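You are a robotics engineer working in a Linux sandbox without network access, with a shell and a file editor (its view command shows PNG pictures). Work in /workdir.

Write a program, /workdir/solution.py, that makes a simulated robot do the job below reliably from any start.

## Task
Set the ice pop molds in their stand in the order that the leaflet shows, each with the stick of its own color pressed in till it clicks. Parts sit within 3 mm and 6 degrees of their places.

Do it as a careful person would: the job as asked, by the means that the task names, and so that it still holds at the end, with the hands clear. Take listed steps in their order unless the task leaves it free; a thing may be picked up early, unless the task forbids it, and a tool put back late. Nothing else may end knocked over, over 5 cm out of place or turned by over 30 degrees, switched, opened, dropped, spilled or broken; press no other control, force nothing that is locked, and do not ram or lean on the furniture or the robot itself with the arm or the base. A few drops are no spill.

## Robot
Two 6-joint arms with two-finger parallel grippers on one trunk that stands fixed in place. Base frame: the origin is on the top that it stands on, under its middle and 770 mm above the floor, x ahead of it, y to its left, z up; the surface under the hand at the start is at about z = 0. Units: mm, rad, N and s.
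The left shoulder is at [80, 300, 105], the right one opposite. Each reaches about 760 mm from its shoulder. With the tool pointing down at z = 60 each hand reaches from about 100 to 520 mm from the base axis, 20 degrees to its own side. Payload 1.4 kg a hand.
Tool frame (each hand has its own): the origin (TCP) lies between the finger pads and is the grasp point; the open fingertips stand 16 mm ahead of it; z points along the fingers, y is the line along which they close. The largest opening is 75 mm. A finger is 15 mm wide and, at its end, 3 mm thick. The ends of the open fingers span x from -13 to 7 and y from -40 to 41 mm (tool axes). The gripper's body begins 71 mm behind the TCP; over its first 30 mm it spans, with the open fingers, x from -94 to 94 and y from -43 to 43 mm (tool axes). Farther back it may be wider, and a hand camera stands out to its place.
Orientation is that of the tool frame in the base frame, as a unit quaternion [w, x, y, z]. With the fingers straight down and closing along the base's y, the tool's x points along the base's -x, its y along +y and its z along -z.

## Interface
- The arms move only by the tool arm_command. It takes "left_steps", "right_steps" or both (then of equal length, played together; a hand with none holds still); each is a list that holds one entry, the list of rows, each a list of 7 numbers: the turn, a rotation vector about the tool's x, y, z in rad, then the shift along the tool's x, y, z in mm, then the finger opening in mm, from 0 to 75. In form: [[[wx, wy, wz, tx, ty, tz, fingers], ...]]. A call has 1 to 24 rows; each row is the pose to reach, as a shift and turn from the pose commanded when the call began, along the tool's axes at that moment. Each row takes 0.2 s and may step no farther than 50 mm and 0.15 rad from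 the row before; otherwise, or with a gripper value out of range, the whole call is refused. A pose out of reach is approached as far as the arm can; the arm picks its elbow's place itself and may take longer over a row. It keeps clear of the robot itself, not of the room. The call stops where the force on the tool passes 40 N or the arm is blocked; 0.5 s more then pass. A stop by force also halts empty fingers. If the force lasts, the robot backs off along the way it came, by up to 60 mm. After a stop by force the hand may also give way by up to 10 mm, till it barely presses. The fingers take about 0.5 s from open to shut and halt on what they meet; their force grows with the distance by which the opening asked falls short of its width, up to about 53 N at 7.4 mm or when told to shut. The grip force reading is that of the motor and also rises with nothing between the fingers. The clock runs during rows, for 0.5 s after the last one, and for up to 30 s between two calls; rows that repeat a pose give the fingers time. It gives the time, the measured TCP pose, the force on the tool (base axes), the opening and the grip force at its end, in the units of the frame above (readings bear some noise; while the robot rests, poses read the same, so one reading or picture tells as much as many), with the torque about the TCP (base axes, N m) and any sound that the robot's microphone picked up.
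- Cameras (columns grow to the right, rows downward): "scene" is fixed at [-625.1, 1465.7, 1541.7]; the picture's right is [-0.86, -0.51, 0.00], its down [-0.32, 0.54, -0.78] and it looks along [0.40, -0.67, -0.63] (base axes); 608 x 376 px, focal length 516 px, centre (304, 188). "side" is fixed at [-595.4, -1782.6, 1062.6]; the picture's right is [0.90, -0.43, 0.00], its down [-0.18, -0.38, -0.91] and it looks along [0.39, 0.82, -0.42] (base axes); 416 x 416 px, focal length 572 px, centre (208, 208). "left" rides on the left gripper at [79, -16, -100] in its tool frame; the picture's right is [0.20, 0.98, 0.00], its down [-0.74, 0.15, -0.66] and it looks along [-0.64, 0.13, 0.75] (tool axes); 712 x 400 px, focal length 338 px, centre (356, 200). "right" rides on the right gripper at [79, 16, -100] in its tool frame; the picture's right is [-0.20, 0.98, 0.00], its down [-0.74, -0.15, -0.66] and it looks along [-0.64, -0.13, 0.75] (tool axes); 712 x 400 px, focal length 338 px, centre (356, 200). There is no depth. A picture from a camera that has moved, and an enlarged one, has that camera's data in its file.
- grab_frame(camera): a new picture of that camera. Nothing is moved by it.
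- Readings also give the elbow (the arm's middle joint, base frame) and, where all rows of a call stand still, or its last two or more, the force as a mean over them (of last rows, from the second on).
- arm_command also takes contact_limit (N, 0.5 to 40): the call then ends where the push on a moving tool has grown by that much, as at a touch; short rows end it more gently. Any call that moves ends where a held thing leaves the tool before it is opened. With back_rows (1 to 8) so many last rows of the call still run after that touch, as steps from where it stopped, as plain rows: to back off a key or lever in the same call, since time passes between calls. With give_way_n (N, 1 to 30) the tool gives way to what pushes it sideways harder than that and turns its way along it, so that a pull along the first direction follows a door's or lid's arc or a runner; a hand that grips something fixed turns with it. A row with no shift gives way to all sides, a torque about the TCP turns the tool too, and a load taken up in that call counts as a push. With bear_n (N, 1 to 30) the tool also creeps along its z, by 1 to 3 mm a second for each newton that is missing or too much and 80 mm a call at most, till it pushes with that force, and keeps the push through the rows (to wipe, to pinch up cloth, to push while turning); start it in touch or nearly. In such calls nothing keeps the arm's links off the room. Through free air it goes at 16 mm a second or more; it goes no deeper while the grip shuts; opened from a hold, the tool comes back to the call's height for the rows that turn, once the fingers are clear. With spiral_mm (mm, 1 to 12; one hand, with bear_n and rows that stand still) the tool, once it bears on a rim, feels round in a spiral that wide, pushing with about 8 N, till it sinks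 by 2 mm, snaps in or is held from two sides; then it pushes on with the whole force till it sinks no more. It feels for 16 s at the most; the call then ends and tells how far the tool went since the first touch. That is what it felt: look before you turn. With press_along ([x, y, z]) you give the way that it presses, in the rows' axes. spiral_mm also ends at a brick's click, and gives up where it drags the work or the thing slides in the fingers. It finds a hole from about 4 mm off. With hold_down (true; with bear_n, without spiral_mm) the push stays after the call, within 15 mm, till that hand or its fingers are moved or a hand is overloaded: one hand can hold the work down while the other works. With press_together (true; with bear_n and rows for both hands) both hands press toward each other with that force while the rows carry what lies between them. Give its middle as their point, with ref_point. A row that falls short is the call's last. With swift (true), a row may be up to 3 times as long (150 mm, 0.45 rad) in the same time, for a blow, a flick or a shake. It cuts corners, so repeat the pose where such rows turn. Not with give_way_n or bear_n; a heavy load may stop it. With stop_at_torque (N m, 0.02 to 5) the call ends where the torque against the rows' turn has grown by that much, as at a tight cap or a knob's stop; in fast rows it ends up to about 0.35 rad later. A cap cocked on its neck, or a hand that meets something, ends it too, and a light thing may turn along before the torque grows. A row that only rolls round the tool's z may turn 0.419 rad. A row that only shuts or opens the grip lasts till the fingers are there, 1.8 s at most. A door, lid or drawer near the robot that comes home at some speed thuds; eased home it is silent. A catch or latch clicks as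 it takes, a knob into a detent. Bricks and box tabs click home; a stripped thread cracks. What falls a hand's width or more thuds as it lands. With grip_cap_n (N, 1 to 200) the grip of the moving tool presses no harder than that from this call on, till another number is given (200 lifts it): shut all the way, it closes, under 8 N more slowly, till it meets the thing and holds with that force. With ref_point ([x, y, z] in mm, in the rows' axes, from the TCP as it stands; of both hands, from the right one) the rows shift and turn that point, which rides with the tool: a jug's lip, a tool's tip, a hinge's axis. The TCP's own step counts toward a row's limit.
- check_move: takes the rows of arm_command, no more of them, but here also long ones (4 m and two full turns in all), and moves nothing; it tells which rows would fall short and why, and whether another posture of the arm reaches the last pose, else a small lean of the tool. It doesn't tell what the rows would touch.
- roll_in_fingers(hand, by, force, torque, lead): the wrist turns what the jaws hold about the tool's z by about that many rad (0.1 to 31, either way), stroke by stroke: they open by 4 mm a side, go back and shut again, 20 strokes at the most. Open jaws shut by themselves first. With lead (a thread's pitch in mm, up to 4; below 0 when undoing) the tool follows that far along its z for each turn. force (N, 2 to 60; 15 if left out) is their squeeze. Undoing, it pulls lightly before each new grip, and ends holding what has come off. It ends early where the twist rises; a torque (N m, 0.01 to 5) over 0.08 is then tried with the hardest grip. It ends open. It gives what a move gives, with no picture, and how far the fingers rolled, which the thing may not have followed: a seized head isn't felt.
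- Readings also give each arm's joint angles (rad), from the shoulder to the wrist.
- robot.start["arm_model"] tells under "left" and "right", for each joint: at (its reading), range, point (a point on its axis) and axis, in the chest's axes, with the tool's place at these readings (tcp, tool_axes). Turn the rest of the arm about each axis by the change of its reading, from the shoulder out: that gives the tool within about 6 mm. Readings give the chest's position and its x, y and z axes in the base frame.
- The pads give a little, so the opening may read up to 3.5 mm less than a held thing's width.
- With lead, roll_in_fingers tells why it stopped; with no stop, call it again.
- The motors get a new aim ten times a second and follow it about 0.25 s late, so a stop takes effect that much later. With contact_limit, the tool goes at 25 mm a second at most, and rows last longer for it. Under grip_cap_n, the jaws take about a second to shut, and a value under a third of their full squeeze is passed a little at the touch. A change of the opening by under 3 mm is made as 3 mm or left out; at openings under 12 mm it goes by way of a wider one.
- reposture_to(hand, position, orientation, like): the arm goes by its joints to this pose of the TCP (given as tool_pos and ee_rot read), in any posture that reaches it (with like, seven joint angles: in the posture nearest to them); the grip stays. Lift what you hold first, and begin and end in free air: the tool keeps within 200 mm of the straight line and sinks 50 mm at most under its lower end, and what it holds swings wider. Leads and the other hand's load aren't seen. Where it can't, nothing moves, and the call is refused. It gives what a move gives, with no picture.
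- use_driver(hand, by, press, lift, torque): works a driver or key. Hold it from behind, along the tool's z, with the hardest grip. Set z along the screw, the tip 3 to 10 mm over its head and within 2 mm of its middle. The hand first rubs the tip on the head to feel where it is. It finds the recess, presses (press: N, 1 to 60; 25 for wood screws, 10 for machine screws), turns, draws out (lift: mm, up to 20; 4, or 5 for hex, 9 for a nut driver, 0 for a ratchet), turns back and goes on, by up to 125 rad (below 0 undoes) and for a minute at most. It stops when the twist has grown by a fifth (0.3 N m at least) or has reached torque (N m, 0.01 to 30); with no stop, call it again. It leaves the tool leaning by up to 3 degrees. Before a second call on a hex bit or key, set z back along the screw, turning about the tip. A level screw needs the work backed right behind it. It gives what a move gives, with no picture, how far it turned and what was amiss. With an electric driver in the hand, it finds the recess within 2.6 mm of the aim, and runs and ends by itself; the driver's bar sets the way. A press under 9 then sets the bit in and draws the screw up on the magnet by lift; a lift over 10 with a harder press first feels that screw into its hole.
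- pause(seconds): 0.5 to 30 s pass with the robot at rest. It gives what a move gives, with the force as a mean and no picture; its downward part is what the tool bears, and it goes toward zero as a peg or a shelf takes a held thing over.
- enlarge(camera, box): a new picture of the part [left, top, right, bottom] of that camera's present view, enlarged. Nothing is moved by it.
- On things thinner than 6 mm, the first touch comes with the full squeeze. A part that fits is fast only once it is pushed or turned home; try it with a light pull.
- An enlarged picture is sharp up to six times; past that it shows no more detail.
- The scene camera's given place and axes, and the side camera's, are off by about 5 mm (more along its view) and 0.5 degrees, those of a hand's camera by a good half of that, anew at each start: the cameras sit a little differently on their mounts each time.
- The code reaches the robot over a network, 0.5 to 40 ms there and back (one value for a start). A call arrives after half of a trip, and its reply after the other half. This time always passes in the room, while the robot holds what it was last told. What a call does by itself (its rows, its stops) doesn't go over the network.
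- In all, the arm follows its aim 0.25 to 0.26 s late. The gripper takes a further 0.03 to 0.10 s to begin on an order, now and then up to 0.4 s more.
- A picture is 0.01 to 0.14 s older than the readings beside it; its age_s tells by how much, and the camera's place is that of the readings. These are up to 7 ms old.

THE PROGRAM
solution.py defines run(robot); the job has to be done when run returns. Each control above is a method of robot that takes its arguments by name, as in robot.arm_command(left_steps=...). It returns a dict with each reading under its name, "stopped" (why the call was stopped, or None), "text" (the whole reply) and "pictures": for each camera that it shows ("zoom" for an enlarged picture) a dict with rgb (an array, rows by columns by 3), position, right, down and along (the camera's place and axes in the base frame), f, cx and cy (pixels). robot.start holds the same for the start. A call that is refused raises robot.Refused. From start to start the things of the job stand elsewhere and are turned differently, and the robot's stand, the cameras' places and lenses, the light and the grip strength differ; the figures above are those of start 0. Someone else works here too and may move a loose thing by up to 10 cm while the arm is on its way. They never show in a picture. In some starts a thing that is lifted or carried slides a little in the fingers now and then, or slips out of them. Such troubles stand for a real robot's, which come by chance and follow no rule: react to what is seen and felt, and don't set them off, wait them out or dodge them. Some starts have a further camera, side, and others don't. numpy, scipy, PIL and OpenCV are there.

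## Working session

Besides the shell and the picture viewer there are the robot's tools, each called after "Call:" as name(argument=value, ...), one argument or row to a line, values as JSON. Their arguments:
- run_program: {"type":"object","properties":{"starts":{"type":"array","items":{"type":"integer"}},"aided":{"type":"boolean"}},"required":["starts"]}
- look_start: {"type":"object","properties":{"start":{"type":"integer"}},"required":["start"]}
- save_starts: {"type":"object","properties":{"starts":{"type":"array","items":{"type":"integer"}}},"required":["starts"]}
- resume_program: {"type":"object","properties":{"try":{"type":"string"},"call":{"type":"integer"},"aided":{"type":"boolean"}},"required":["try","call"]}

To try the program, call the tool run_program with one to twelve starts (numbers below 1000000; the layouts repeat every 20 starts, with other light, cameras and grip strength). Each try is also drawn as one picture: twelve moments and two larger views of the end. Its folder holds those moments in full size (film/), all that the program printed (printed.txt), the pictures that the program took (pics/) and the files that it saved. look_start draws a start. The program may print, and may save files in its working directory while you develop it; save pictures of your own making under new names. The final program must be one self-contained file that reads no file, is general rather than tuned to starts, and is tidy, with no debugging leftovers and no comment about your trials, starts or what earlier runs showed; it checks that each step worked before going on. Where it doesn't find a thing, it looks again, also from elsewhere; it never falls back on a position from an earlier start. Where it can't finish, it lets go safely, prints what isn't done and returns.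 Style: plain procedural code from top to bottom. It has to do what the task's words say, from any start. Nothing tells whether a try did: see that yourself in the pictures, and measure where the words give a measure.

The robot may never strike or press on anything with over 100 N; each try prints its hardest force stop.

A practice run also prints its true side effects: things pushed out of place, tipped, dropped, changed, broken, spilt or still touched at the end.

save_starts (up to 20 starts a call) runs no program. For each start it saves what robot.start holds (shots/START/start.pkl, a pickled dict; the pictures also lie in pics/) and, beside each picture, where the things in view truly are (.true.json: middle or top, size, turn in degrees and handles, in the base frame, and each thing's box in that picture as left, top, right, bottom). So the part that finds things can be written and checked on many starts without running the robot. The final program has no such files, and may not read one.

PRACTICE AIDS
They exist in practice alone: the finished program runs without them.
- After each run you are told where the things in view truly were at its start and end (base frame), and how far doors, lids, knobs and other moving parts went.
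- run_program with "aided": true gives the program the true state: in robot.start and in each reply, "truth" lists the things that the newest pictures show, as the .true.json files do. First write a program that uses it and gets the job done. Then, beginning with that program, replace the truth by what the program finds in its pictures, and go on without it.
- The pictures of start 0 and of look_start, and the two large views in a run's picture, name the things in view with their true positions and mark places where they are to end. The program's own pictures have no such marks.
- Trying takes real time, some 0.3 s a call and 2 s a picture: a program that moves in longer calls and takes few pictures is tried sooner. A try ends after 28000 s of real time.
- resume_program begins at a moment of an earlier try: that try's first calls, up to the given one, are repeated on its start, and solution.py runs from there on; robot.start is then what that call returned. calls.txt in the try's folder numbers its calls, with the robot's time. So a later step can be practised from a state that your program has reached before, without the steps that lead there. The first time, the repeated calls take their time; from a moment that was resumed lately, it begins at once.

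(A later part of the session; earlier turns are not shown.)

```bash
cd /workdir; cat src/1_base.py src/2_arm.py
```

```text
"""Set ice pop molds in their stand as the leaflet shows and click each one's stick in.

The hand cameras fit outline models to what they see. One Kalman filter holds the
things' poses together with each arm's reading errors, so moves are made in true
coordinates. Poses are 4 x 4 matrices; lengths are in mm.
"""
from itertools import combinations, product
from types import SimpleNamespace

import cv2
import numpy as np
from scipy.spatial import ConvexHull
from scipy.spatial.transform import Rotation

HANDS = {"left": 1, "right": -1}
JOINTS = [0, 1, 3, 4, 5, 6]
DEG = np.pi / 180
UP = np.array([0.0, 0.0, 1.0])

# Each colour's lowest hue, highest hue and least saturation, at three levels of brightness.
LEVELS = (0.3, 0.55, 0.9)
COLOURS = {
    "red": ((-7, -7, -8), (6, 7, 8), (0.35, 0.35, 0.35)),
    "orange": ((7, 9, 13), (24, 28, 43), (0.7, 0.64, 0.45)),
    "yellow": ((36, 37, 44), (57, 59, 66), (0.45, 0.42, 0.38)),
    "green": ((80, 80, 80), (136, 136, 136), (0.2, 0.2, 0.2)),
    "teal": ((154, 154, 154), (198, 198, 200), (0.22, 0.22, 0.22)),
    "blue": ((209, 209, 209), (237, 237, 235), (0.4, 0.4, 0.4)),
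    "purple": ((251, 250, 246), (303, 294, 281), (0.2, 0.2, 0.2)),
    "pink": ((310, 298, 282), (352, 352, 351), (0.2, 0.18, 0.13)),
}

# A part's frame lies in the middle of its top, y along its wide side, z up.
MAT_Z = 9.0
LENGTH = {"mold": 88.0, "stick": 106.0}
STANDING_Z = {"mold": MAT_Z + 88.0, "stick": MAT_Z + 110.0}
COLLAR = 10.0
TRAY = 45.0
MIDDLE = np.array([0.0, 0.0, -35.0])
# The turns, in degrees, in which a part comes to rest on a flat top.
RESTING = {"mold": [(0, 0, 0), (0, 86, 0), (85, 0, 0), (0, 180, 0)],
           "stick": [(0, 107, 0), (114, 0, 0)]}
PLATE_Z = MAT_Z + 86.0
HOLES = [np.array([x, y, 0.0]) for x in (30, -30) for y in (99, 33, -33, -99)]


class Trouble(Exception):
    """A step did not work out."""


# ---------------------------------------------------------------- geometry

def turn(vector):
    return cv2.Rodrigues(np.array(vector, float))[0]


def turn_vector(matrix):
    return Rotation.from_matrix(matrix).as_rotvec()


def pose(rotation=np.eye(3), place=(0, 0, 0)):
    result = np.eye(4)
    result[:3, :3], result[:3, 3] = rotation, place
    return result


def shift(x, y, z):
    return pose(place=(x, y, z))


def inverse(frame):
    return pose(frame[:3, :3].T, -frame[:3, :3].T @ frame[:3, 3])


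def carried(frame, points):
    return np.asarray(points, float) @ frame[:3, :3].T + frame[:3, 3]


def nudged(frame, change):
    """The frame shifted by change[:3] and turned about its origin by change[3:]."""
    return pose(turn(change[3:]) @ frame[:3, :3], frame[:3, 3] + change[:3])


def gap(start, end):
    """The change that nudges start onto end."""
    return np.r_[end[:3, 3] - start[:3, 3], turn_vector(end[:3, :3] @ start[:3, :3].T)]


def turned_about(frame, pivot, vector):
    rotation = turn(vector)
    return pose(rotation, pivot - rotation @ pivot) @ frame


def pointing(place, heading, tilt):
    """A tool pose whose fingers lean by tilt from straight down toward heading (degrees)."""
    down = np.diag([-1.0, 1.0, -1.0])
    return pose(turn([0, 0, heading * DEG]) @ turn([0, -tilt * DEG, 0]) @ down, place)


def lean_of(frame):
    return np.arccos(np.clip(frame[2, 2], -1, 1)) / DEG


def ring(depth, width, radius, z):
    """Corners of a rounded rectangle, counterclockwise."""
    angles = np.concatenate([np.linspace(k, k + 1, 5) for k in range(4)]) * np.pi / 2
    signs = np.repeat([(1, 1), (-1, 1), (-1, -1), (1, -1)], 5, axis=0)
    flat = signs * [depth / 2 - radius, width / 2 - radius]
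    flat = flat + radius * np.c_[np.cos(angles), np.sin(angles)]
    return np.c_[flat, np.full(20, z)]


def solid(*rings):
    return np.vstack([ring(*sizes) for sizes in rings])


# Each part is a list of convex solids.
SHAPES = {
    "mold": [
        solid((27.6, 47, 8, 0), (29, 49, 8.8, -1.5), (29, 49, 8.8, -COLLAR)),
        solid((24, 42.6, 7.7, -COLLAR), (17.7, 34.7, 4.6, -88)),
    ],
    "stick": [
        solid((8.8, 17.6, 4, 0), (12.2, 22, 4.4, -3), (12.2, 22, 4.4, -25), (11, 17, 3, -41)),
        solid((32, 52, 8.4, -36.7), (33, 53, 8.9, -38), (33, 53, 8.9, -41), (22, 42, 6, -TRAY)),
        solid((4, 11.7, 1, -TRAY), (4, 11.7, 1, -102), (3, 7, 1, -106)),
    ],
}
STAND_BOX = solid((120.6, 288.4, 6.5, 0), (120.6, 288.4, 6.5, MAT_Z - PLATE_Z))


def finger_solids(opening):
    """Both fingers as convex solids in the tool frame."""
    sections = [
        [(back, 0, z), (front, 0, z), (outer, thick, z), (back, 2, z)]
        for z, back, front, outer, thick in (
            (14.4, -5.3, 6.7, 6.7, 2.6), (-12.7, -26, 7, 7, 7.2),
            (-50.1, -48.8, 9, 2.4, 27), (-69, -60, 7.3, 7.3, 30.5))
    ]
    pieces = [np.vstack(sections[:2]), np.vstack(sections[1:])]
    return [(piece + [0, opening / 2, 0]) * [1, side, 1] for side in (1, -1) for piece in pieces]


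# ---------------------------------------------------------------- the arms and their errors

# Per arm: joint offsets, joint sag per N m, shift and turn of its foot, and of its camera.
ARM_SPREAD = np.r_[
    np.array([0.7, 0.7, 0.8, 2.5, 2.0, 2.5, 0.01, 0.07, 0.15, 0.2, 0.2, 0.01]) * DEG,
    15, 7, 8, 0.5 * DEG, DEG, 0.5 * DEG, 0.3, 0.3, 0.3, [0.35 * DEG] * 3]
ARM_SAG = np.array([0, 0.04, 0, 0.3, 0.25, 0]) * DEG
LINK_KG = np.array([1.3, 1.0, 0.4, 0.4, 0.7])
PLAY = np.r_[[0.6] * 3, [0.22 * DEG] * 3]
# Room kept at both ends of each joint's range; an arm at full stretch is read poorly.
JOINT_MARGIN = np.array([[0.05, 0.05, 0.55, 0.05, 0.05, 0.05], [-0.05] * 6]).T


def picture_pose(picture):
    axes = np.array([picture["right"], picture["down"], picture["along"]]).T
    return pose(Rotation.from_matrix(axes).as_matrix(), picture["position"])


def read_pose(reply, hand):
    rotation = Rotation.from_quat(np.roll(reply[hand + "_ee_rot"], -1))
    return pose(rotation.as_matrix(), reply[hand + "_tool_pos"])


def new_arm(start, hand, first_index):
    model = start["arm_model"][hand]
    chest = pose(np.array(start["chest axes"]).T, start["chest position"])
    axes = np.array(model["axis"])[JOINTS] @ chest[:3, :3].T
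    tool_axes = Rotation.from_matrix(np.array(model["tool_axes"]).T).as_matrix()
    stated_mount = inverse(read_pose(start, hand)) @ picture_pose(start["pictures"][hand])
    return SimpleNamespace(
        hand=hand, side=HANDS[hand], rest=np.array(model["at"])[JOINTS],
        limits=np.array(model["range"])[JOINTS] + JOINT_MARGIN,
        axes=axes / np.linalg.norm(axes, axis=1)[:, None],
        points=carried(chest, np.array(model["point"])[JOINTS]),
        tool=chest @ pose(tool_axes, model["tcp"]),
        stated_mount=stated_mount, mount=stated_mount,
        errors=np.r_[np.zeros(6), ARM_SAG, np.zeros(12)],
        index=np.arange(first_index, first_index + 24),
        opening=75.0, held=None, aim=None, parked=False, knows_stand=False)


def chain(arm, angles):
    """The tool pose at these joint angles, with each joint's axis and a point on it."""
    rotation, place, axes, points = np.eye(3), np.zeros(3), [], []
    for axis, point, angle in zip(arm.axes, arm.points, angles - arm.rest):
        axes.append(rotation @ axis)
        points.append(rotation @ point + place)
        rotation = rotation @ turn(axis * angle)
        place = points[-1] - rotation @ point
    return pose(rotation, place) @ arm.tool, np.array(axes), np.array(points)


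def gravity_torques(tool, axes, points):
    middles = np.array([(points[1] + points[2]) / 2, (points[2] + points[3]) / 2,
                        points[4], points[5], carried(tool, (-40, 0, -100))])
    beyond = np.triu(np.ones((6, 5)), -1) * LINK_KG
    levers = beyond @ middles - beyond.sum(1)[:, None] * points
    return (axes * np.cross(levers, -9.81e-3 * UP)).sum(1)


def true_tool(arm, angles, errors):
    torques = gravity_torques(*chain(arm, angles))
    tool = chain(arm, angles + errors[:6] + errors[6:12] * torques)[0]
    return shift(*errors[12:15]) @ turned_about(tool, arm.points[0], errors[15:18])


def true_mount(arm, errors):
    return pose(turn(errors[21:]), errors[18:21]) @ arm.mount


def camera_slopes(arm, angles):
    """How the camera's pose changes with each of the arm's errors."""
    tool, axes, points = chain(arm, angles)
    place = (tool @ arm.mount)[:3, 3]
    joints = np.c_[np.cross(axes, place - points), axes].T
    foot = np.eye(6)
    foot[:3, 3:] = np.cross(np.eye(3), place - points[0]).T
    sag = joints * gravity_torques(tool, axes, points)
    mount = np.kron(np.eye(2), tool[:3, :3])
    mount[:3, 3:] = np.cross(tool[:3, :3].T, place - tool[:3, 3]).T
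    return np.c_[joints, sag, foot, mount]


def solve_joints(arm, goal, errors=None):
    """Joint readings that give this pose as read or, with errors, in truth; None if none do."""
    angles = arm.rest.copy()
    offset = goal[:3, 3] - arm.points[0]
    angles[0] = np.arctan2(offset[1], offset[0]) * arm.axes[0, 2]
    wanted = goal
    for _ in range(1 if errors is None else 3):
        for _ in range(25):
            tool, axes, points = chain(arm, angles)
            miss = gap(tool, wanted) * [1, 1, 1, 200, 200, 200]
            if np.abs(miss).max() < 0.02:
                break
            slopes = np.c_[np.cross(axes, tool[:3, 3] - points), 200 * axes].T
            step = np.linalg.solve(slopes.T @ slopes + np.eye(6), slopes.T @ miss)
            angles += step * min(1, 0.4 / np.abs(step).max())
        else:
            return None
        if errors is not None:
            wanted = tool @ inverse(true_tool(arm, angles, errors)) @ goal
    return angles


def reach(arm, goal, room=0.0):
    """Joint readings for a true pose, or None where that leaves a joint too little room."""
    angles = solve_joints(arm, goal, arm.errors)
    if angles is None:
        return None
    inside = np.minimum(angles - arm.limits[:, 0], arm.limits[:, 1] - angles)
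    return angles if inside.min() > room else None


def lean_to_reach(arm, goal, pivot, most, ways=(0,)):
    """The goal leaned about pivot, no more than it takes to reach it; way 0 leans outward."""
    outward = (goal[:3, 3] - arm.points[0]) * [1, 1, 0]
    axis = np.cross(outward, UP) / np.linalg.norm(outward)
    for way in ways:
        for lean in np.arange(0, most + 0.1, 5 if way else 1.5):
            leaned = turned_about(goal, pivot, turn(way * DEG * UP) @ axis * lean * DEG)
            if reach(arm, leaned) is not None:
                return leaned
    return None


def joint_readings(job, arm, as_read=None):
    angles = solve_joints(arm, read_pose(job.reply, arm.hand) if as_read is None else as_read)
    return np.array(job.reply[arm.hand + "_joint angles"])[JOINTS] if angles is None else angles


def tool_now(job, arm):
    return true_tool(arm, joint_readings(job, arm), arm.errors)
```

```bash
cd /workdir; cat src/3_see.py
```

```text
# ---------------------------------------------------------------- outlines in pictures

def balanced(rgb):
    """The picture with its colour cast taken out, judged by its greyish parts."""
    pixels = rgb[::4, ::4].reshape(-1, 3).astype(np.float32)
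    pixels = pixels[(pixels.max(1) > 30) & (pixels.max(1) < 245)]
    gains = np.ones(3, np.float32)
    for limit in (0.25, 0.15, 0.1):
        scaled = pixels * gains
        grey = pixels[np.ptp(scaled, axis=1) < limit * scaled.max(1)]
        if len(grey) > 200:
            gains = np.median(grey.mean(1, keepdims=True) / grey, axis=0)
    levels = np.linspace(0, 1, 256)[:, None]
    curves = 255 * np.minimum(levels * gains ** (1 - levels ** 12), 1)  # White stays white.
    return curves.astype(np.float32)[rgb, np.arange(3)]


def new_view(picture, camera, mount, opening):
    """A picture prepared for measuring: colour maps, and a mask of the hand's own fingers."""
    image = balanced(picture["rgb"])
    smooth = cv2.GaussianBlur(image, (0, 0), 0.6)
    hue, saturation, value = cv2.split(cv2.cvtColor(smooth / 255, cv2.COLOR_RGB2HSV))
    lit = np.clip(saturation * value / 0.04 - 1, 0, 1)
    maps, glare_maps, washed_maps = {}, {}, {}
    level = np.round(value * 255).astype(np.uint8)
    for colour, limits in COLOURS.items():
        low, high, least = (np.interp(np.linspace(0, 1, 256), LEVELS, row).astype(np.float32)[level]
                            for row in limits)
        off_band = np.abs((hue - (low + high) / 2 + 180) % 360 - 180) - (high - low) / 2
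        maps[colour] = (np.clip(0.5 - off_band / 4, 0, 1) * lit
                        * np.clip((saturation - least) / 0.12 + 0.5, 0, 1))
        elsewhere = cv2.dilate((maps[colour] <= 0.5).astype(np.uint8), np.ones((2, 2)))
        away = cv2.distanceTransform(elsewhere, cv2.DIST_L2, 3)
        pale = (off_band < 4) & (saturation > least * 0.6) & (value > 0.88)
        washed = (value > 0.55) & (saturation < np.where(off_band < 45, 0.45, 0.12))
        glare_maps[colour] = np.maximum(maps[colour], np.float32(0.55) * (pale & (away < 26)))
        washed_maps[colour] = np.maximum(maps[colour], washed * np.clip(1.5 - away / 20, 0, 1))
    view = SimpleNamespace(
        image=image, maps=maps, glare_maps=glare_maps, washed_maps=washed_maps, value=value,
        grey=np.log(smooth.min(2) + 20), camera=camera, focal=picture["f"],
        centre=np.array([picture["cx"], picture["cy"]]) - 0.5,
        hidden=np.zeros(hue.shape, np.uint8))
    view.burnt = cv2.erode((smooth.min(2) > 232).astype(np.uint8), np.ones((7, 7)))
    view.coloured = cv2.dilate((sum(maps.values()) > 0.5).astype(np.uint8), np.ones((5, 5)))
    paint(view.hidden, [hull_of(view, mount, piece) for piece in finger_solids(opening)], 2)
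    view.hidden[330:] = 1
    return view


def altered(view, **changes):
    return SimpleNamespace(**{**vars(view), **changes})


def depths(camera, points):
    return (points - camera[:3, 3]) @ camera[:3, 2]


def project(view, camera, points):
    local = (points - camera[:3, 3]) @ camera[:3, :3]
    return local[..., :2] / np.maximum(local[..., 2:], 5) * view.focal + view.centre


def ray(view, pixel):
    return view.camera[:3, :3] @ np.r_[(np.array(pixel) - view.centre) / view.focal, 1]


def hull_of(view, camera, points):
    return cv2.convexHull(project(view, camera, points).astype(np.float32))[:, 0]


def paint(mask, hulls, rim=0):
    for hull in hulls:
        corners = np.round(np.clip(hull, -3000, 3000) * 8).astype(np.int32)
        cv2.fillConvexPoly(mask, corners, 1, shift=3)
        if rim:
            cv2.polylines(mask, [corners], True, 1, 2 * rim + 1, shift=3)
    return mask


def sample(image, pixels):
    pixels = pixels.astype(np.float32)
    return cv2.remap(image, pixels[..., 0], pixels[..., 1], cv2.INTER_LINEAR,
                     borderMode=cv2.BORDER_REPLICATE)


def in_sight(mask, pixels):
    """Which pixels lie in the picture and off the mask."""
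    limits = np.array(mask.shape[::-1]) - 5
    inside = ((pixels > 4) & (pixels < limits)).all(1)
    columns, rows = np.round(pixels[inside]).astype(int).T
    inside[inside] = mask[rows, columns] == 0
    return inside


def beyond_hull(hull, pixels):
    """How far pixels lie outside a convex outline (below zero inside)."""
    sides = np.roll(hull, -1, axis=0) - hull
    normals = sides[:, ::-1] * [1, -1] / (np.linalg.norm(sides, axis=1)[:, None] + 1e-9)
    return (pixels @ normals.T - (hull * normals).sum(1)).max(1)


def outline(view, camera, corners, step=4.0):
    """Points along a convex solid's outline, with their pixels and outward normals."""
    flat = project(view, camera, corners)
    first = cv2.convexHull(flat.astype(np.float32), returnPoints=False).ravel()
    second = np.roll(first, -1)
    sides = flat[second] - flat[first]
    lengths = np.linalg.norm(sides, axis=1) + 1e-9
    ends = np.cumsum(lengths)
    along = np.arange(step / 2, min(ends[-1], 5000), step)
    side = np.searchsorted(ends, along)
    share = 1 - (ends[side] - along) / lengths[side]
    near, far = (np.maximum(depths(camera, corners[end[side]]), 5) for end in (first, second))
    weight = (share * near / (share * near + (1 - share) * far))[:, None]
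    points = corners[first[side]] * (1 - weight) + corners[second[side]] * weight
    normals = sides[side][:, ::-1] * [1, -1] / lengths[side, None]
    return points, flat[first[side]] + sides[side] * share[:, None], normals


def silhouette(view, camera, solids, others=()):
    """The outline of several solids together, less what runs inside the other hulls."""
    hulls = [hull_of(view, camera, piece) for piece in solids]
    pieces = []
    for k, piece in enumerate(solids):
        points, pixels, normals = outline(view, camera, piece)
        keep = np.ones(len(points), bool)
        for hull in hulls[:k] + hulls[k + 1:] + list(others):
            keep &= beyond_hull(hull, pixels) > 1.5
        pieces.append((points[keep], pixels[keep], normals[keep]))
    return [np.concatenate(column) for column in zip(*pieces)]


def profiles(image, pixels, normals, span):
    steps = np.arange(-span, span + 0.5)
    return sample(image, pixels[:, None] + steps[:, None] * normals[:, None])


def peak(values, index):
    """Where each row peaks near its index, to a fraction of a step."""
    rows = np.arange(len(values))
    before, at, after = (values[rows, index + k] for k in (-1, 0, 1))
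    bend = np.minimum(before - 2 * at + after, -1e-6)
    return index + np.clip(0.5 * (before - after) / bend, -0.7, 0.7)


def colour_edges(view, colour_map, pixels, normals, span):
    """How far along each normal the colour ends, and whether it clearly does."""
    member = profiles(colour_map, pixels, normals, span + 4)
    three = (member[:, :-2] + member[:, 1:-1] + member[:, 2:]) / 3
    drop = three[:, 1:-5] - three[:, 5:-1]
    best = np.argmax(drop * (1 - 0.3 * np.linspace(-1, 1, 2 * span + 1) ** 2), axis=1)
    shades = profiles(view.image, pixels, normals, span + 3)
    contrast = np.linalg.norm(shades[:, 2:] - shades[:, :-2], axis=2)
    rows = np.arange(len(pixels))
    sharpest = best + 1 + np.argmax(contrast[rows[:, None], best[:, None] + [1, 2, 3]], axis=1)
    return peak(contrast, sharpest) - span - 2, drop[rows, best] > 0.35


def washed_edges(view, colour, pixels, normals, span):
    """Colour edges of a part whose upper faces may be washed out, and which can be judged.

    Where such a face lies before a pale ground, its outline does not show.
    """
    plain, washed = view.maps[colour], view.washed_maps[colour]
    offsets, clear = colour_edges(view, plain, pixels, normals, span)
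    outer, ends = colour_edges(view, washed, pixels, normals, span)
    ends &= ~clear | ((np.abs(outer) < np.abs(offsets)) & (outer < offsets + 10))
    offsets, clear = np.where(ends, outer, offsets), clear | ends
    blank = profiles(washed - plain, pixels, normals, 1).min(1) > 0.5
    return offsets, clear, ~blank | (clear & (np.abs(offsets) < 1.6))


def shade_edges(grey, pixels, normals, span):
    """How far along each normal the picture turns darker, and whether it clearly does."""
    shades = profiles(grey, pixels, normals, span + 2)
    drop = shades[:, :-2] - shades[:, 2:]
    score = np.minimum(drop, 0.3 + 0.2 * drop)[:, 1:-1]
    best = 1 + np.argmax(score * (1 - 0.5 * np.linspace(-1, 1, 2 * span + 1) ** 2), axis=1)
    return peak(drop, best) - span - 1, drop[np.arange(len(pixels)), best] > 0.08


def edge_slopes(view, camera, points, normals, origin):
    """How far outline points move along their normals as their body is nudged about origin."""
    local = (points - camera[:3, 3]) @ camera[:3, :3]
    slopes = np.c_[normals, -(normals * local[:, :2]).sum(1) / local[:, 2]]
    slopes = slopes * (view.focal / local[:, 2:]) @ camera[:3, :3].T
    return np.c_[slopes, np.cross(points - origin, slopes)]


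def edge_weights(offsets, clear, span):
    """Robust weights; a wide search is trusted less."""
    return clear / (1 + (offsets / max(0.8, span / 3)) ** 2) / max(1.5, span / 3) ** 2


def agreeing(view, camera, points, offsets, clear):
    """Which outline points have their edge within a millimetre."""
    return clear & (np.abs(offsets) < np.maximum(1.6, view.focal / depths(camera, points)))


def fit_body(views, start, spread, edges_in, spans):
    """Fit one body's pose to its edges; spread is the covariance of the start's error."""
    change = np.zeros(6)
    for span in spans:
        frame, gain, pull, agreed = nudged(start, change), np.zeros((6, 6)), np.zeros(6), []
        for view in views:
            points, normals, offsets, clear = edges_in(view, frame, span)
            agreed += list(agreeing(view, view.camera, points, offsets, clear))
            slopes = edge_slopes(view, view.camera, points, normals, frame[:3, 3])
            weighted = slopes.T * edge_weights(offsets, clear, span)
            gain, pull = gain + weighted @ slopes, pull + weighted @ offsets
        change = np.linalg.solve(np.eye(6) + spread @ gain, spread @ (pull + gain @ change))
    return sum(agreed) / max(len(agreed), 20 * len(views)), nudged(start, change)


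NO_EDGES = np.zeros((0, 3)), np.zeros((0, 2)), np.zeros(0), np.zeros(0, bool)


def calibrate_mount(arm, picture, opening):
    """Find where the camera truly sits from the outline of the open fingers."""
    view = new_view(picture, arm.mount, arm.mount, opening)
    dark = np.log(cv2.GaussianBlur(view.image.max(2), (0, 0), 0.6) + 60)

    def edges_in(view, frame, span):
        solids = [carried(frame, piece) for piece in finger_solids(opening)]
        points, pixels, normals = silhouette(view, view.camera, solids)
        keep = pixels[:, 1] < 265
        offsets, clear = shade_edges(-dark, pixels[keep], normals[keep], span)
        return points[keep], normals[keep], offsets, clear

    spread = np.diag(np.r_[[3.0] * 3, [0.15 * DEG] * 3] ** 2)
    spans = (24, 20, 16, 12, 9, 6, 4, 3, 3)
    share, fingers = fit_body([view], np.eye(4), spread, edges_in, spans)
    if share > 0.6:
        arm.mount = inverse(fingers) @ arm.mount
    return share > 0.6


def stand_outline(view, camera, frame):
    """Edge points of the plate and its holes; the normals point off the plate's face."""
    rims = [outline(view, camera, carried(frame, STAND_BOX[:20]), 5.0)]
    if depths(camera, carried(frame, STAND_BOX[:20])).min() < 10:
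        corners = carried(frame, STAND_BOX[:20])
        sides = np.roll(corners, -1, axis=0) - corners
        long = np.flatnonzero(np.linalg.norm(sides, axis=1) > 50)
        points = np.vstack([corners[k] + np.linspace(0, 1, 60)[:, None] * sides[k] for k in long])
        ahead = np.repeat(sides[long], 60, axis=0) * 0.001
        keep = depths(camera, points) > 30
        pixels = project(view, camera, points[keep])
        along = project(view, camera, (points + ahead)[keep]) - pixels
        normals = along[:, ::-1] * [-1, 1] / np.linalg.norm(along, axis=1)[:, None]
        rims = [(points[keep], pixels, normals)]
    for hole in HOLES:
        lips = [carried(frame, hole + ring(*sizes))
                for sizes in ((24.2, 43.6, 7.8, -0.9), (26, 45.4, 8.7, 0))]
        if depths(camera, lips[0]).min() > 30:
            for lip, other in (lips, lips[::-1]):
                points, pixels, normals = outline(view, camera, lip)
                keep = beyond_hull(hull_of(view, camera, other), pixels) < 0
                rims.append((points[keep], pixels[keep], -normals[keep]))
    return [np.concatenate(column) for column in zip(*rims)]


def stand_edges(view, camera, frame, span, hidden):
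    points, pixels, normals = stand_outline(view, camera, frame)
    keep = in_sight(hidden | view.coloured | view.burnt, pixels) & (depths(camera, points) < 420)
    if not keep.any():
        return NO_EDGES
    return points[keep], normals[keep], *shade_edges(view.grey, pixels[keep], normals[keep], span)


def behind_stand(job, camera, points):
    """Which points the stand hides, or blurs with their mirror image in its plate."""
    if "stand" not in job.things:
        return np.zeros(len(points), bool)
    to_stand = inverse(job.things["stand"])
    starts = carried(to_stand, points)
    ways = carried(to_stand, camera[:3, 3]) - starts + 1e-9
    low, high = (STAND_BOX.min(0) - starts) / ways, (STAND_BOX.max(0) + 2 * UP - starts) / ways
    enter, leave = np.minimum(low, high).max(1), np.maximum(low, high).min(1)
    return (enter < leave) & (leave > 0) & (enter < 1)


def shown_solids(name, frame, in_hand=False):
    """A part's solids, without the blade of a stick that stands in something."""
    solids = SHAPES[name[1]]
    if name[1] == "stick" and not in_hand and lean_of(frame) < 30:
        solids = solids[:2]
    return [carried(frame, piece) for piece in solids]


def part_edges(job, view, camera, name, frame, span, hidden, others=(), in_hand=False):
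    solids = shown_solids(name, frame, in_hand)
    if depths(camera, np.vstack(solids)).min() < 20:
        return NO_EDGES
    points, pixels, normals = silhouette(view, camera, solids, others)
    keep = in_sight(hidden, pixels)
    if not in_hand:
        keep &= ~behind_stand(job, camera, points)
    if name[1] == "stick":
        keep &= depths(frame, points) < -2.5  # The handle's top glares.
    if not keep.any():
        return NO_EDGES
    points, pixels, normals = points[keep], pixels[keep], normals[keep]
    if in_hand or lean_of(frame) > 30:
        maps, keep = view.maps if in_hand else view.glare_maps, slice(None)
        offsets, clear = colour_edges(view, maps[name[0]], pixels, normals, span)
    else:
        offsets, clear, keep = washed_edges(view, name[0], pixels, normals, span)
    clear &= in_sight(hidden, pixels + normals * offsets[:, None])
    return points[keep], normals[keep], offsets[keep], clear[keep]


def part_hulls(view, camera, name, frame, in_hand=False):
    return [hull_of(view, camera, piece) for piece in shown_solids(name, frame, in_hand)
            if depths(camera, piece).min() > 10]
```

```bash
cd /workdir; cat src/4_map.py
```

```text
# ---------------------------------------------------------------- the map of things

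NAMES = ["stand"] + [(colour, kind) for kind in SHAPES for colour in COLOURS]
STATES = 48 + 6 * len(NAMES)
WIDE = (26, 22, 17, 12, 8, 5, 3, 3)


def new_job(robot):
    arms = {hand: new_arm(robot.start, hand, 24 * k) for k, hand in enumerate(HANDS)}
    return SimpleNamespace(
        robot=robot, reply=robot.start, arms=arms, covariance=None, things={}, rails={},
        last_seen={}, blocked=[], readings=[], order=None, snaps=0, stand_moved=False,
        done=set(), clicked=set(), lost=set(), stuck=set(), troubles={})


def spread_of(across, up, lean, spin):
    return np.diag(np.array([across, across, up, lean * DEG, lean * DEG, spin * DEG]) ** 2)


def index_of(name):
    return 48 + 6 * NAMES.index(name) + np.arange(6)


def remember(job, name, frame, spread):
    """Put a thing on the map, forgetting what was known of it."""
    index = index_of(name)
    job.covariance[index] = job.covariance[:, index] = 0
    job.covariance[np.ix_(index, index)] = spread
    job.things[name] = frame


def remember_on(job, name, frame, base, spread):
    """Put a thing on the map that rests on another and shares its errors."""
    remember(job, name, frame, spread)
    link = np.eye(STATES)
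    link[np.ix_(index_of(name), index_of(base))] = np.eye(6)
    lever = frame[:3, 3] - job.things[base][:3, 3]
    link[np.ix_(index_of(name)[:3], index_of(base)[3:])] = np.cross(np.eye(3), lever).T
    job.covariance = link @ job.covariance @ link.T


def forget(job, name):
    if name in job.things:
        job.last_seen[name] = carried(job.things.pop(name), MIDDLE)
    job.done.discard(name)


def twin_of(name):
    return name[0], "stick" if name[1] == "mold" else "mold"


def near_twin(job, name):
    """Whether the other part of this colour may be so near as to blur a mapped part's outline."""
    twin = job.things.get(twin_of(name))
    return twin is None or np.linalg.norm((twin[:3, 3] - job.things[name][:3, 3])[:2]) < 70


def measure_things(job, view, camera, frames, span):
    """The edges of all mapped things in the view, nearer ones hiding those behind."""
    distance = {name: np.linalg.norm(frame[:3, 3] - camera[:3, 3])
                for name, frame in frames.items() if name != "stand"}
    hulls = {name: part_hulls(view, camera, name, frames[name]) for name in distance}
    hidden, edges = view.hidden.copy(), {}
    for name in sorted(distance, key=distance.get):
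        twin = hulls.get(twin_of(name), ())
        if distance[name] < 400 and hulls[name]:
            edges[name] = part_edges(job, view, camera, name, frames[name], span, hidden, twin)
        paint(hidden, hulls[name], 2)
    if "stand" in frames:
        edges["stand"] = stand_edges(view, camera, frames["stand"], span, view.hidden)
    return {name: found for name, found in edges.items() if len(found[0]) >= 8}


def fit_map(job, arm, view, spans, ignored, start=0):
    """Fit the camera and all mapped things to a view together; the map stays as it is."""
    prior = np.zeros((STATES + 6, STATES + 6))
    prior[:STATES, :STATES], prior[STATES:, STATES:] = job.covariance, np.diag(PLAY ** 2)
    to_camera = np.zeros((6, STATES + 6))
    to_camera[:, arm.index], to_camera[:, STATES:] = camera_slopes(arm, view.angles), np.eye(6)
    change = np.zeros(STATES + 6)
    change[:STATES] = start
    for span in (*spans, None):
        errors = arm.errors + change[arm.index]
        camera = true_tool(arm, view.angles, errors) @ true_mount(arm, errors)
        camera = nudged(camera, change[STATES:])
        frames = {name: nudged(frame, change[index_of(name)]) for name, frame in job.things.items()}
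        edges = measure_things(job, view, camera, frames, span or 3)
        if span is None:
            break
        gain, pull = np.zeros_like(prior), np.zeros(STATES + 6)
        for name, (points, normals, offsets, clear) in edges.items():
            if name not in ignored:
                slopes = -edge_slopes(view, camera, points, normals, camera[:3, 3]) @ to_camera
                slopes[:, index_of(name)] = edge_slopes(
                    view, camera, points, normals, frames[name][:3, 3])
                weighted = slopes.T * edge_weights(offsets, clear, span)
                gain += weighted @ slopes
                pull += weighted @ offsets
        posterior = np.linalg.solve(np.eye(STATES + 6) + prior @ gain, prior)
        change = posterior @ (pull + gain @ change)
    seen = {name: (agreeing(view, camera, points, offsets, clear).mean(), len(points))
            for name, (points, _, offsets, clear) in edges.items()}
    return SimpleNamespace(errors=errors, camera=camera, frames=frames, seen=seen, change=change,
                           covariance=(posterior + posterior.T)[:STATES, :STATES] / 2)


def fits(name, share):
    return share > (0.4 if name == "stand" else 0.55)


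def track(job, arm, view, spans=(10, 7, 5, 3, 3), start=0):
    """Update the map from a view. Things that don't match their outline don't count."""
    fit = fit_map(job, arm, view, spans, (), start)
    misfits = [name for name, (share, _) in fit.seen.items() if not fits(name, share)]
    if misfits:
        fit = fit_map(job, arm, view, spans, misfits, start)
    job.covariance = fit.covariance
    for other in job.arms.values():
        other.errors = other.errors + fit.change[other.index]
    job.things = fit.frames
    view.camera, view.seen = fit.camera, fit.seen


def confirmed(view, name, least=25):
    share, count = view.seen.get(name, (0, 0))
    return count >= least and fits(name, share)


def missed(view, name):
    """Whether a thing should show well in the view, and doesn't."""
    share, count = view.seen.get(name, (0, 0))
    return (count >= 50 and share < 0.25) or (count >= 20 and share < 0.1)


def stand_support(job, view):
    """How well the view matches the outlines of the stand and of the parts in it."""
    seen = [(0.5, 60)] + [view.seen[name] for name in ["stand", *job.done] if name in view.seen]
    return sum(share * count for share, count in seen) / sum(count for _, count in seen)


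def stand_missed(job, view):
    return stand_support(job, view) < 0.33


def take_view(job, arm):
    picture = job.robot.grab_frame(camera=arm.hand)["pictures"][arm.hand]
    angles = joint_readings(job, arm, picture_pose(picture) @ inverse(arm.stated_mount))
    mount = true_mount(arm, arm.errors)
    camera = true_tool(arm, angles, arm.errors) @ mount
    view = new_view(picture, camera, mount, job.reply[arm.hand + "_gripper_width"])
    view.angles, view.seen, view.mount = angles, {}, mount
    if arm.held is not None:
        view.fingers = view.hidden.copy()
        paint(view.hidden, part_hulls(view, mount, arm.held.name, arm.held.pose, True), 4)
    return view


# ---------------------------------------------------------------- finding things

SCALE = 3  # Shapes are matched in pictures this many times smaller.


def shrunk(image):
    return cv2.blur(image.astype(np.float32), (SCALE, SCALE))[::SCALE, ::SCALE]


def colour_patches(job, view, name):
    """Patches of a part's colour that its twin doesn't explain, and where it could show at all."""
    covered, twin = view.hidden.copy(), twin_of(name)
    if twin in job.things:
        paint(covered, part_hulls(view, view.camera, twin, job.things[twin]), 3)
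    unclear = sum(view.maps[colour] for colour in COLOURS if colour != name[0]) > 0.5
    unclear |= (view.value > 0.93) & (view.maps[name[0]] <= 0.5)
    free = ((view.maps[name[0]] > 0.5) & (covered == 0)).astype(np.uint8)
    count, labels, stats, middles = cv2.connectedComponentsWithStats(
        cv2.morphologyEx(free, cv2.MORPH_CLOSE, np.ones((7, 7))))
    areas = stats[:, cv2.CC_STAT_AREA]
    patches = [(shrunk(labels == label), middles[label])
               for label in 1 + np.argsort(-areas[1:])[:3] if areas[label] > 300]
    return patches, shrunk((covered == 0) * (1 - 0.7 * unclear))


def slide_outline(view, name, frame, patch, visible, slack=10):
    """Slide a part's outline over a patch; gives the best overlap and its middle's pixel then."""
    hulls = part_hulls(view, view.camera, name, frame)
    pixel = project(view, view.camera, carried(frame, MIDDLE))
    if len(hulls) < 2 or np.ptp(np.vstack(hulls), axis=0).max() > 600:
        return 0.0, pixel
    corner = np.floor(np.vstack(hulls).min(0) / SCALE).astype(int)
    size = np.ceil(np.vstack(hulls).max(0) / SCALE).astype(int) - corner + 1
    stencil = paint(np.zeros(size[::-1], np.uint8), [hull / SCALE - corner for hull in hulls])
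    window = np.float32([[1, 0, slack - corner[0]], [0, 1, slack - corner[1]]])
    covered, shown = (
        cv2.matchTemplate(cv2.warpAffine(image, window, tuple(size + 2 * slack)),
                          stencil.astype(np.float32), cv2.TM_CCORR) for image in (patch, visible))
    overlap = covered / (shown + patch.sum() - covered + 0.1 * (stencil.sum() - shown) + 1)
    row, column = np.unravel_index(np.argmax(overlap), overlap.shape)
    return overlap[row, column], pixel + SCALE * (np.array([column, row]) - slack)


def point_at_height(view, pixel, height):
    way = ray(view, pixel)
    distance = np.clip((height - view.camera[2, 3]) / min(way[2], -1e-3), 40, 700)
    return view.camera[:3, 3] + distance * way


def standing_match(job, view, name):
    """How well a standing part can cover a patch of its colour, and its pose then."""
    patches, visible = colour_patches(job, view, name)
    height, best = STANDING_Z[name[1]], (0.0, None)
    for patch, middle in patches:
        for spin in np.arange(-90, 90, 30) * DEG:
            overlap, pixel = 1.0, middle
            for _ in range(3):
                place = point_at_height(view, pixel, height + MIDDLE[2])
                frame = pose(turn(spin * UP), (*place[:2], height))
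                if overlap < 0.3 or np.linalg.norm(place - view.camera[:3, 3]) > 380:
                    break
                overlap, pixel = slide_outline(view, name, frame, patch, visible)
            else:
                best = max(best, (overlap, frame), key=lambda match: match[0])
    return best


def shows_plainly(job, view, fit, name):
    """Whether much of a part's outline shows, and matches; nearly all, if it's mapped elsewhere."""
    share, count = fit.seen.get(name, (0, 0))
    whole = silhouette(view, fit.camera, shown_solids(name, fit.frames[name]))[1]
    if name in job.things:
        in_picture = in_sight(np.zeros_like(view.hidden), whole).all()
        return in_picture and share > 0.8 and count > max(25, 0.6 * len(whole))
    return share > 0.6 and count > max(25, 0.44 * len(whole))


def add_standing(job, arm, view, maps):
    """Map the parts that these colour maps show standing where none was known."""
    certain = [*job.done, arm.held and arm.held.name]
    certain += [name for name in view.seen if confirmed(view, name, 8)]
    trial = SimpleNamespace(things=dict(job.things), covariance=job.covariance.copy())
    found, spans = {}, (14, 12, 10, 8, 6, 4, 3)
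    for colour in COLOURS:
        matches = [(*standing_match(job, altered(view, maps=maps), (colour, kind)), (colour, kind))
                   for kind in SHAPES if (colour, kind) not in certain]
        overlap, frame, name = max(matches, key=lambda match: match[0], default=(0, None, None))
        if overlap > 0.55:
            found[name] = frame, spread_of(20, 0.3, 0.1 if name[1] == "mold" else 1, 15)
            remember(trial, name, *found[name])
    fit = fit_map(trial, arm, view, spans, ()) if found else None
    added = [name for name in found if shows_plainly(job, view, fit, name)]
    DBG(job, arm, 'found', washed=maps is not view.maps, added=added, fits={n: (fit.seen.get(n), fit.frames[n][:2, 3]) for n in found}) if found else 0
    for name in added:
        remember(job, name, *found[name])
    if added:
        track(job, arm, view, (*spans, 3))
    job.rails.update({name: job.things[name] for name in added if name[1] == "stick"})


def update_parts(job, arm, view):
    """Drop the parts that are gone from their places, and map those that stand elsewhere."""
    job.stand_moved |= stand_missed(job, view)
    for name in NAMES[1:]:
        settled = name in job.done and (job.stand_moved or near_twin(job, name))
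        if not settled and missed(view, name):
            forget(job, name)
    for maps in (view.maps, view.washed_maps):
        add_standing(job, arm, view, maps)


def meeting_point(views, pixels):
    """Where the rays through these pixels come closest to each other."""
    ways = [ray(view, pixel) for view, pixel in zip(views, pixels)]
    flats = [np.eye(3) - np.outer(way, way) / (way @ way) for way in ways]
    places = [flat @ view.camera[:3, 3] for flat, view in zip(flats, views)]
    return np.linalg.solve(sum(flats) + 1e-9 * np.eye(3), sum(places))


def all_attitudes():
    for lean in np.arange(0, 181, 22.5) * DEG:
        for heading in np.linspace(0, 2 * np.pi, max(1, round(16 * np.sin(lean))), endpoint=False):
            for spin in np.arange(0, 180, 30) * DEG:
                yield turn(heading * UP) @ turn([0, lean, 0]) @ turn(spin * UP)


def levelled(kind, frame):
    """The nearest pose in which a part could rest on a flat top."""
    ups = [frame[:3, :3] @ (turn(np.array(attitude) * DEG)[2] * [side, side, 1])
           for attitude in RESTING[kind] for side in (1, -1)]
    up = max(ups, key=lambda way: way[2])
    return turned_about(frame, carried(frame, MIDDLE), np.cross(up, UP))


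def free_pose(job, views, name, spot):
    """The pose of a part that lies near spot in any attitude, from several views, or None.

    A pose in a hole, at rest or on the map is preferred unless another fits clearly better.
    """
    used, masks, pixels = [], [], []
    for view in views:
        patches, visible = colour_patches(job, view, name)
        patches = [(patch, pixel) for patch, pixel in patches if np.linalg.norm(
            np.cross(ray(view, pixel), spot - view.camera[:3, 3])) < 80]
        if patches:
            used.append(view)
            masks.append((sum(patch for patch, _ in patches), visible))
            pixels.append(patches[0][1])
    if len(used) < 2:
        return job.things.get(name)

    def matched(rotation, middle):
        frame = pose(rotation, middle - rotation @ MIDDLE)
        overlaps, slid = zip(*(slide_outline(view, name, frame, *mask)
                               for view, mask in zip(used, masks)))
        return np.mean(overlaps), rotation, meeting_point(used, slid)

    def edges_in(view, frame, span):
        return part_edges(job, view, view.camera, name, frame, span, view.blocked)

    def judged(start, spread, spans):
        share, frame = fit_body(used, start, spread, edges_in, spans)
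        overlap = np.mean([slide_outline(view, name, frame, *mask, 0)[0]
                           for view, mask in zip(used, masks)])
        return share, overlap, frame

    middle = meeting_point(used, pixels)
    for view in used:
        view.blocked = view.hidden.copy()
        for other, frame in job.things.items():
            nearer = depths(view.camera, carried(frame, MIDDLE)) < depths(view.camera, middle) + 10
            if other not in ("stand", name) and (nearer or other == twin_of(name)):
                paint(view.blocked, part_hulls(view, view.camera, other, frame), 2)
    for hole in HOLES if name[1] == "mold" else ():
        frame = job.things["stand"] @ shift(*(hole + COLLAR * UP))
        DBG(job, None, 'hole', share=judged(frame, spread_of(1, 0.3, 0.3, 1), (4, 3, 3))[0]) if np.linalg.norm((frame[:3, 3] - middle)[:2]) < 45 else 0
        if judged(frame, spread_of(1, 0.3, 0.3, 1), (4, 3, 3))[0] > 0.55:
            return frame
    matches = [matched(rotation, middle) for rotation in all_attitudes()]
    matches = [matched(*match[1:]) for match in sorted(matches, key=lambda match: -match[0])[:40]]
    share, overlap, frame = max(
        (judged(pose(rotation, middle - rotation @ MIDDLE), spread_of(8, 8, 12, 12),
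                (12, 12, 9, 9, 6, 6, 4, 3, 3))
         for _, rotation, middle in sorted(matches, key=lambda match: -match[0])[:10]),
        key=lambda fit: fit[0] + fit[1])
    DBG(job, None, 'free', share=share, overlap=overlap, views=len(used), pose=fmt(frame), mid=carried(frame, (0, 0, -LENGTH[name[1]] / 2)), lean=lean_of(frame), truth=tru(job.reply, name))
    for start in (levelled(name[1], frame), job.things.get(name)):
        if start is not None:
            rival = judged(start, spread_of(3, 1.5, 0.3, 4), (8, 6, 4, 3, 3))
            DBG(job, None, 'rival', share=rival[0], overlap=rival[1], lean=lean_of(rival[2]))
            if rival[0] + rival[1] > share + overlap - 0.1:
                share, overlap, frame = rival
    return frame if share > 0.55 and share + overlap > 1.1 else None


def stand_guesses(view, height):
    """The poses at this height at which the view, laid flat, best shows the plate's pattern."""
    cell, origin = 2.0, np.array([60.0, -400.0])
    grid = np.stack(np.meshgrid(np.arange(270), np.arange(400), indexing="ij"), axis=2)
    floor = np.dstack([origin + cell * grid, np.full(grid.shape[:2], height)])
    pixels, away = project(view, view.camera, floor), depths(view.camera, floor)
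    usable = in_sight(view.hidden | view.coloured, pixels.reshape(-1, 2)).reshape(away.shape)
    usable = cv2.erode((usable & (away > 30) & (away < 400)).astype(np.uint8), np.ones((3, 3)))
    slopes = np.dstack(np.gradient(cv2.GaussianBlur(sample(view.grey, pixels), (0, 0), 1.0)))
    slopes *= (usable / (np.linalg.norm(slopes, axis=2) + 0.05))[..., None]
    slopes = cv2.GaussianBlur(slopes, (0, 0), 1.0)
    spins, scores = np.arange(-90, 90, 3) * DEG, []
    for spin in spins:
        plate, *holes = (
            (corners @ turn(spin * UP).T)[:, 1::-1] / cell + 82
            for corners in [STAND_BOX[:20]] + [hole + ring(24, 44, 8, 0) for hole in HOLES])
        stencil = paint(np.zeros((165, 165), np.uint8), [plate])
        stencil = stencil - paint(np.zeros_like(stencil), holes)
        pattern = np.dstack(np.gradient(stencil.astype(np.float32)))
        scores.append(cv2.matchTemplate(slopes, pattern, cv2.TM_CCORR))
    best, best_spin = np.max(scores, axis=0), spins[np.argmax(scores, axis=0)]
    peaks = np.argwhere(best == cv2.dilate(best, np.ones((15, 15))))
    return [pose(turn(best_spin[tuple(at)] * UP), (*(origin + cell * (at + 82)), height))
            for at in sorted(peaks, key=lambda at: -best[tuple(at)])[:8]]


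def find_stand(view):
    """The stand's pose as the camera makes it out, with the arm's errors in it, or None."""
    def edges_in(view, frame, span):
        return stand_edges(view, view.camera, frame, span, view.hidden)

    best = 25, None
    for offset in (0, -12, 12, -24, 24):
        for guess in stand_guesses(view, PLATE_Z + offset):
            share, frame = fit_body([view], guess, spread_of(10, 8, 3, 3), edges_in, WIDE[1:])
            score = (share - 0.6) * len(edges_in(view, frame, 3)[0])
            best = max(best, (score, frame), key=lambda match: match[0])
    DBG(None, None, 'stand', score=best[0])
    return best[1]
```

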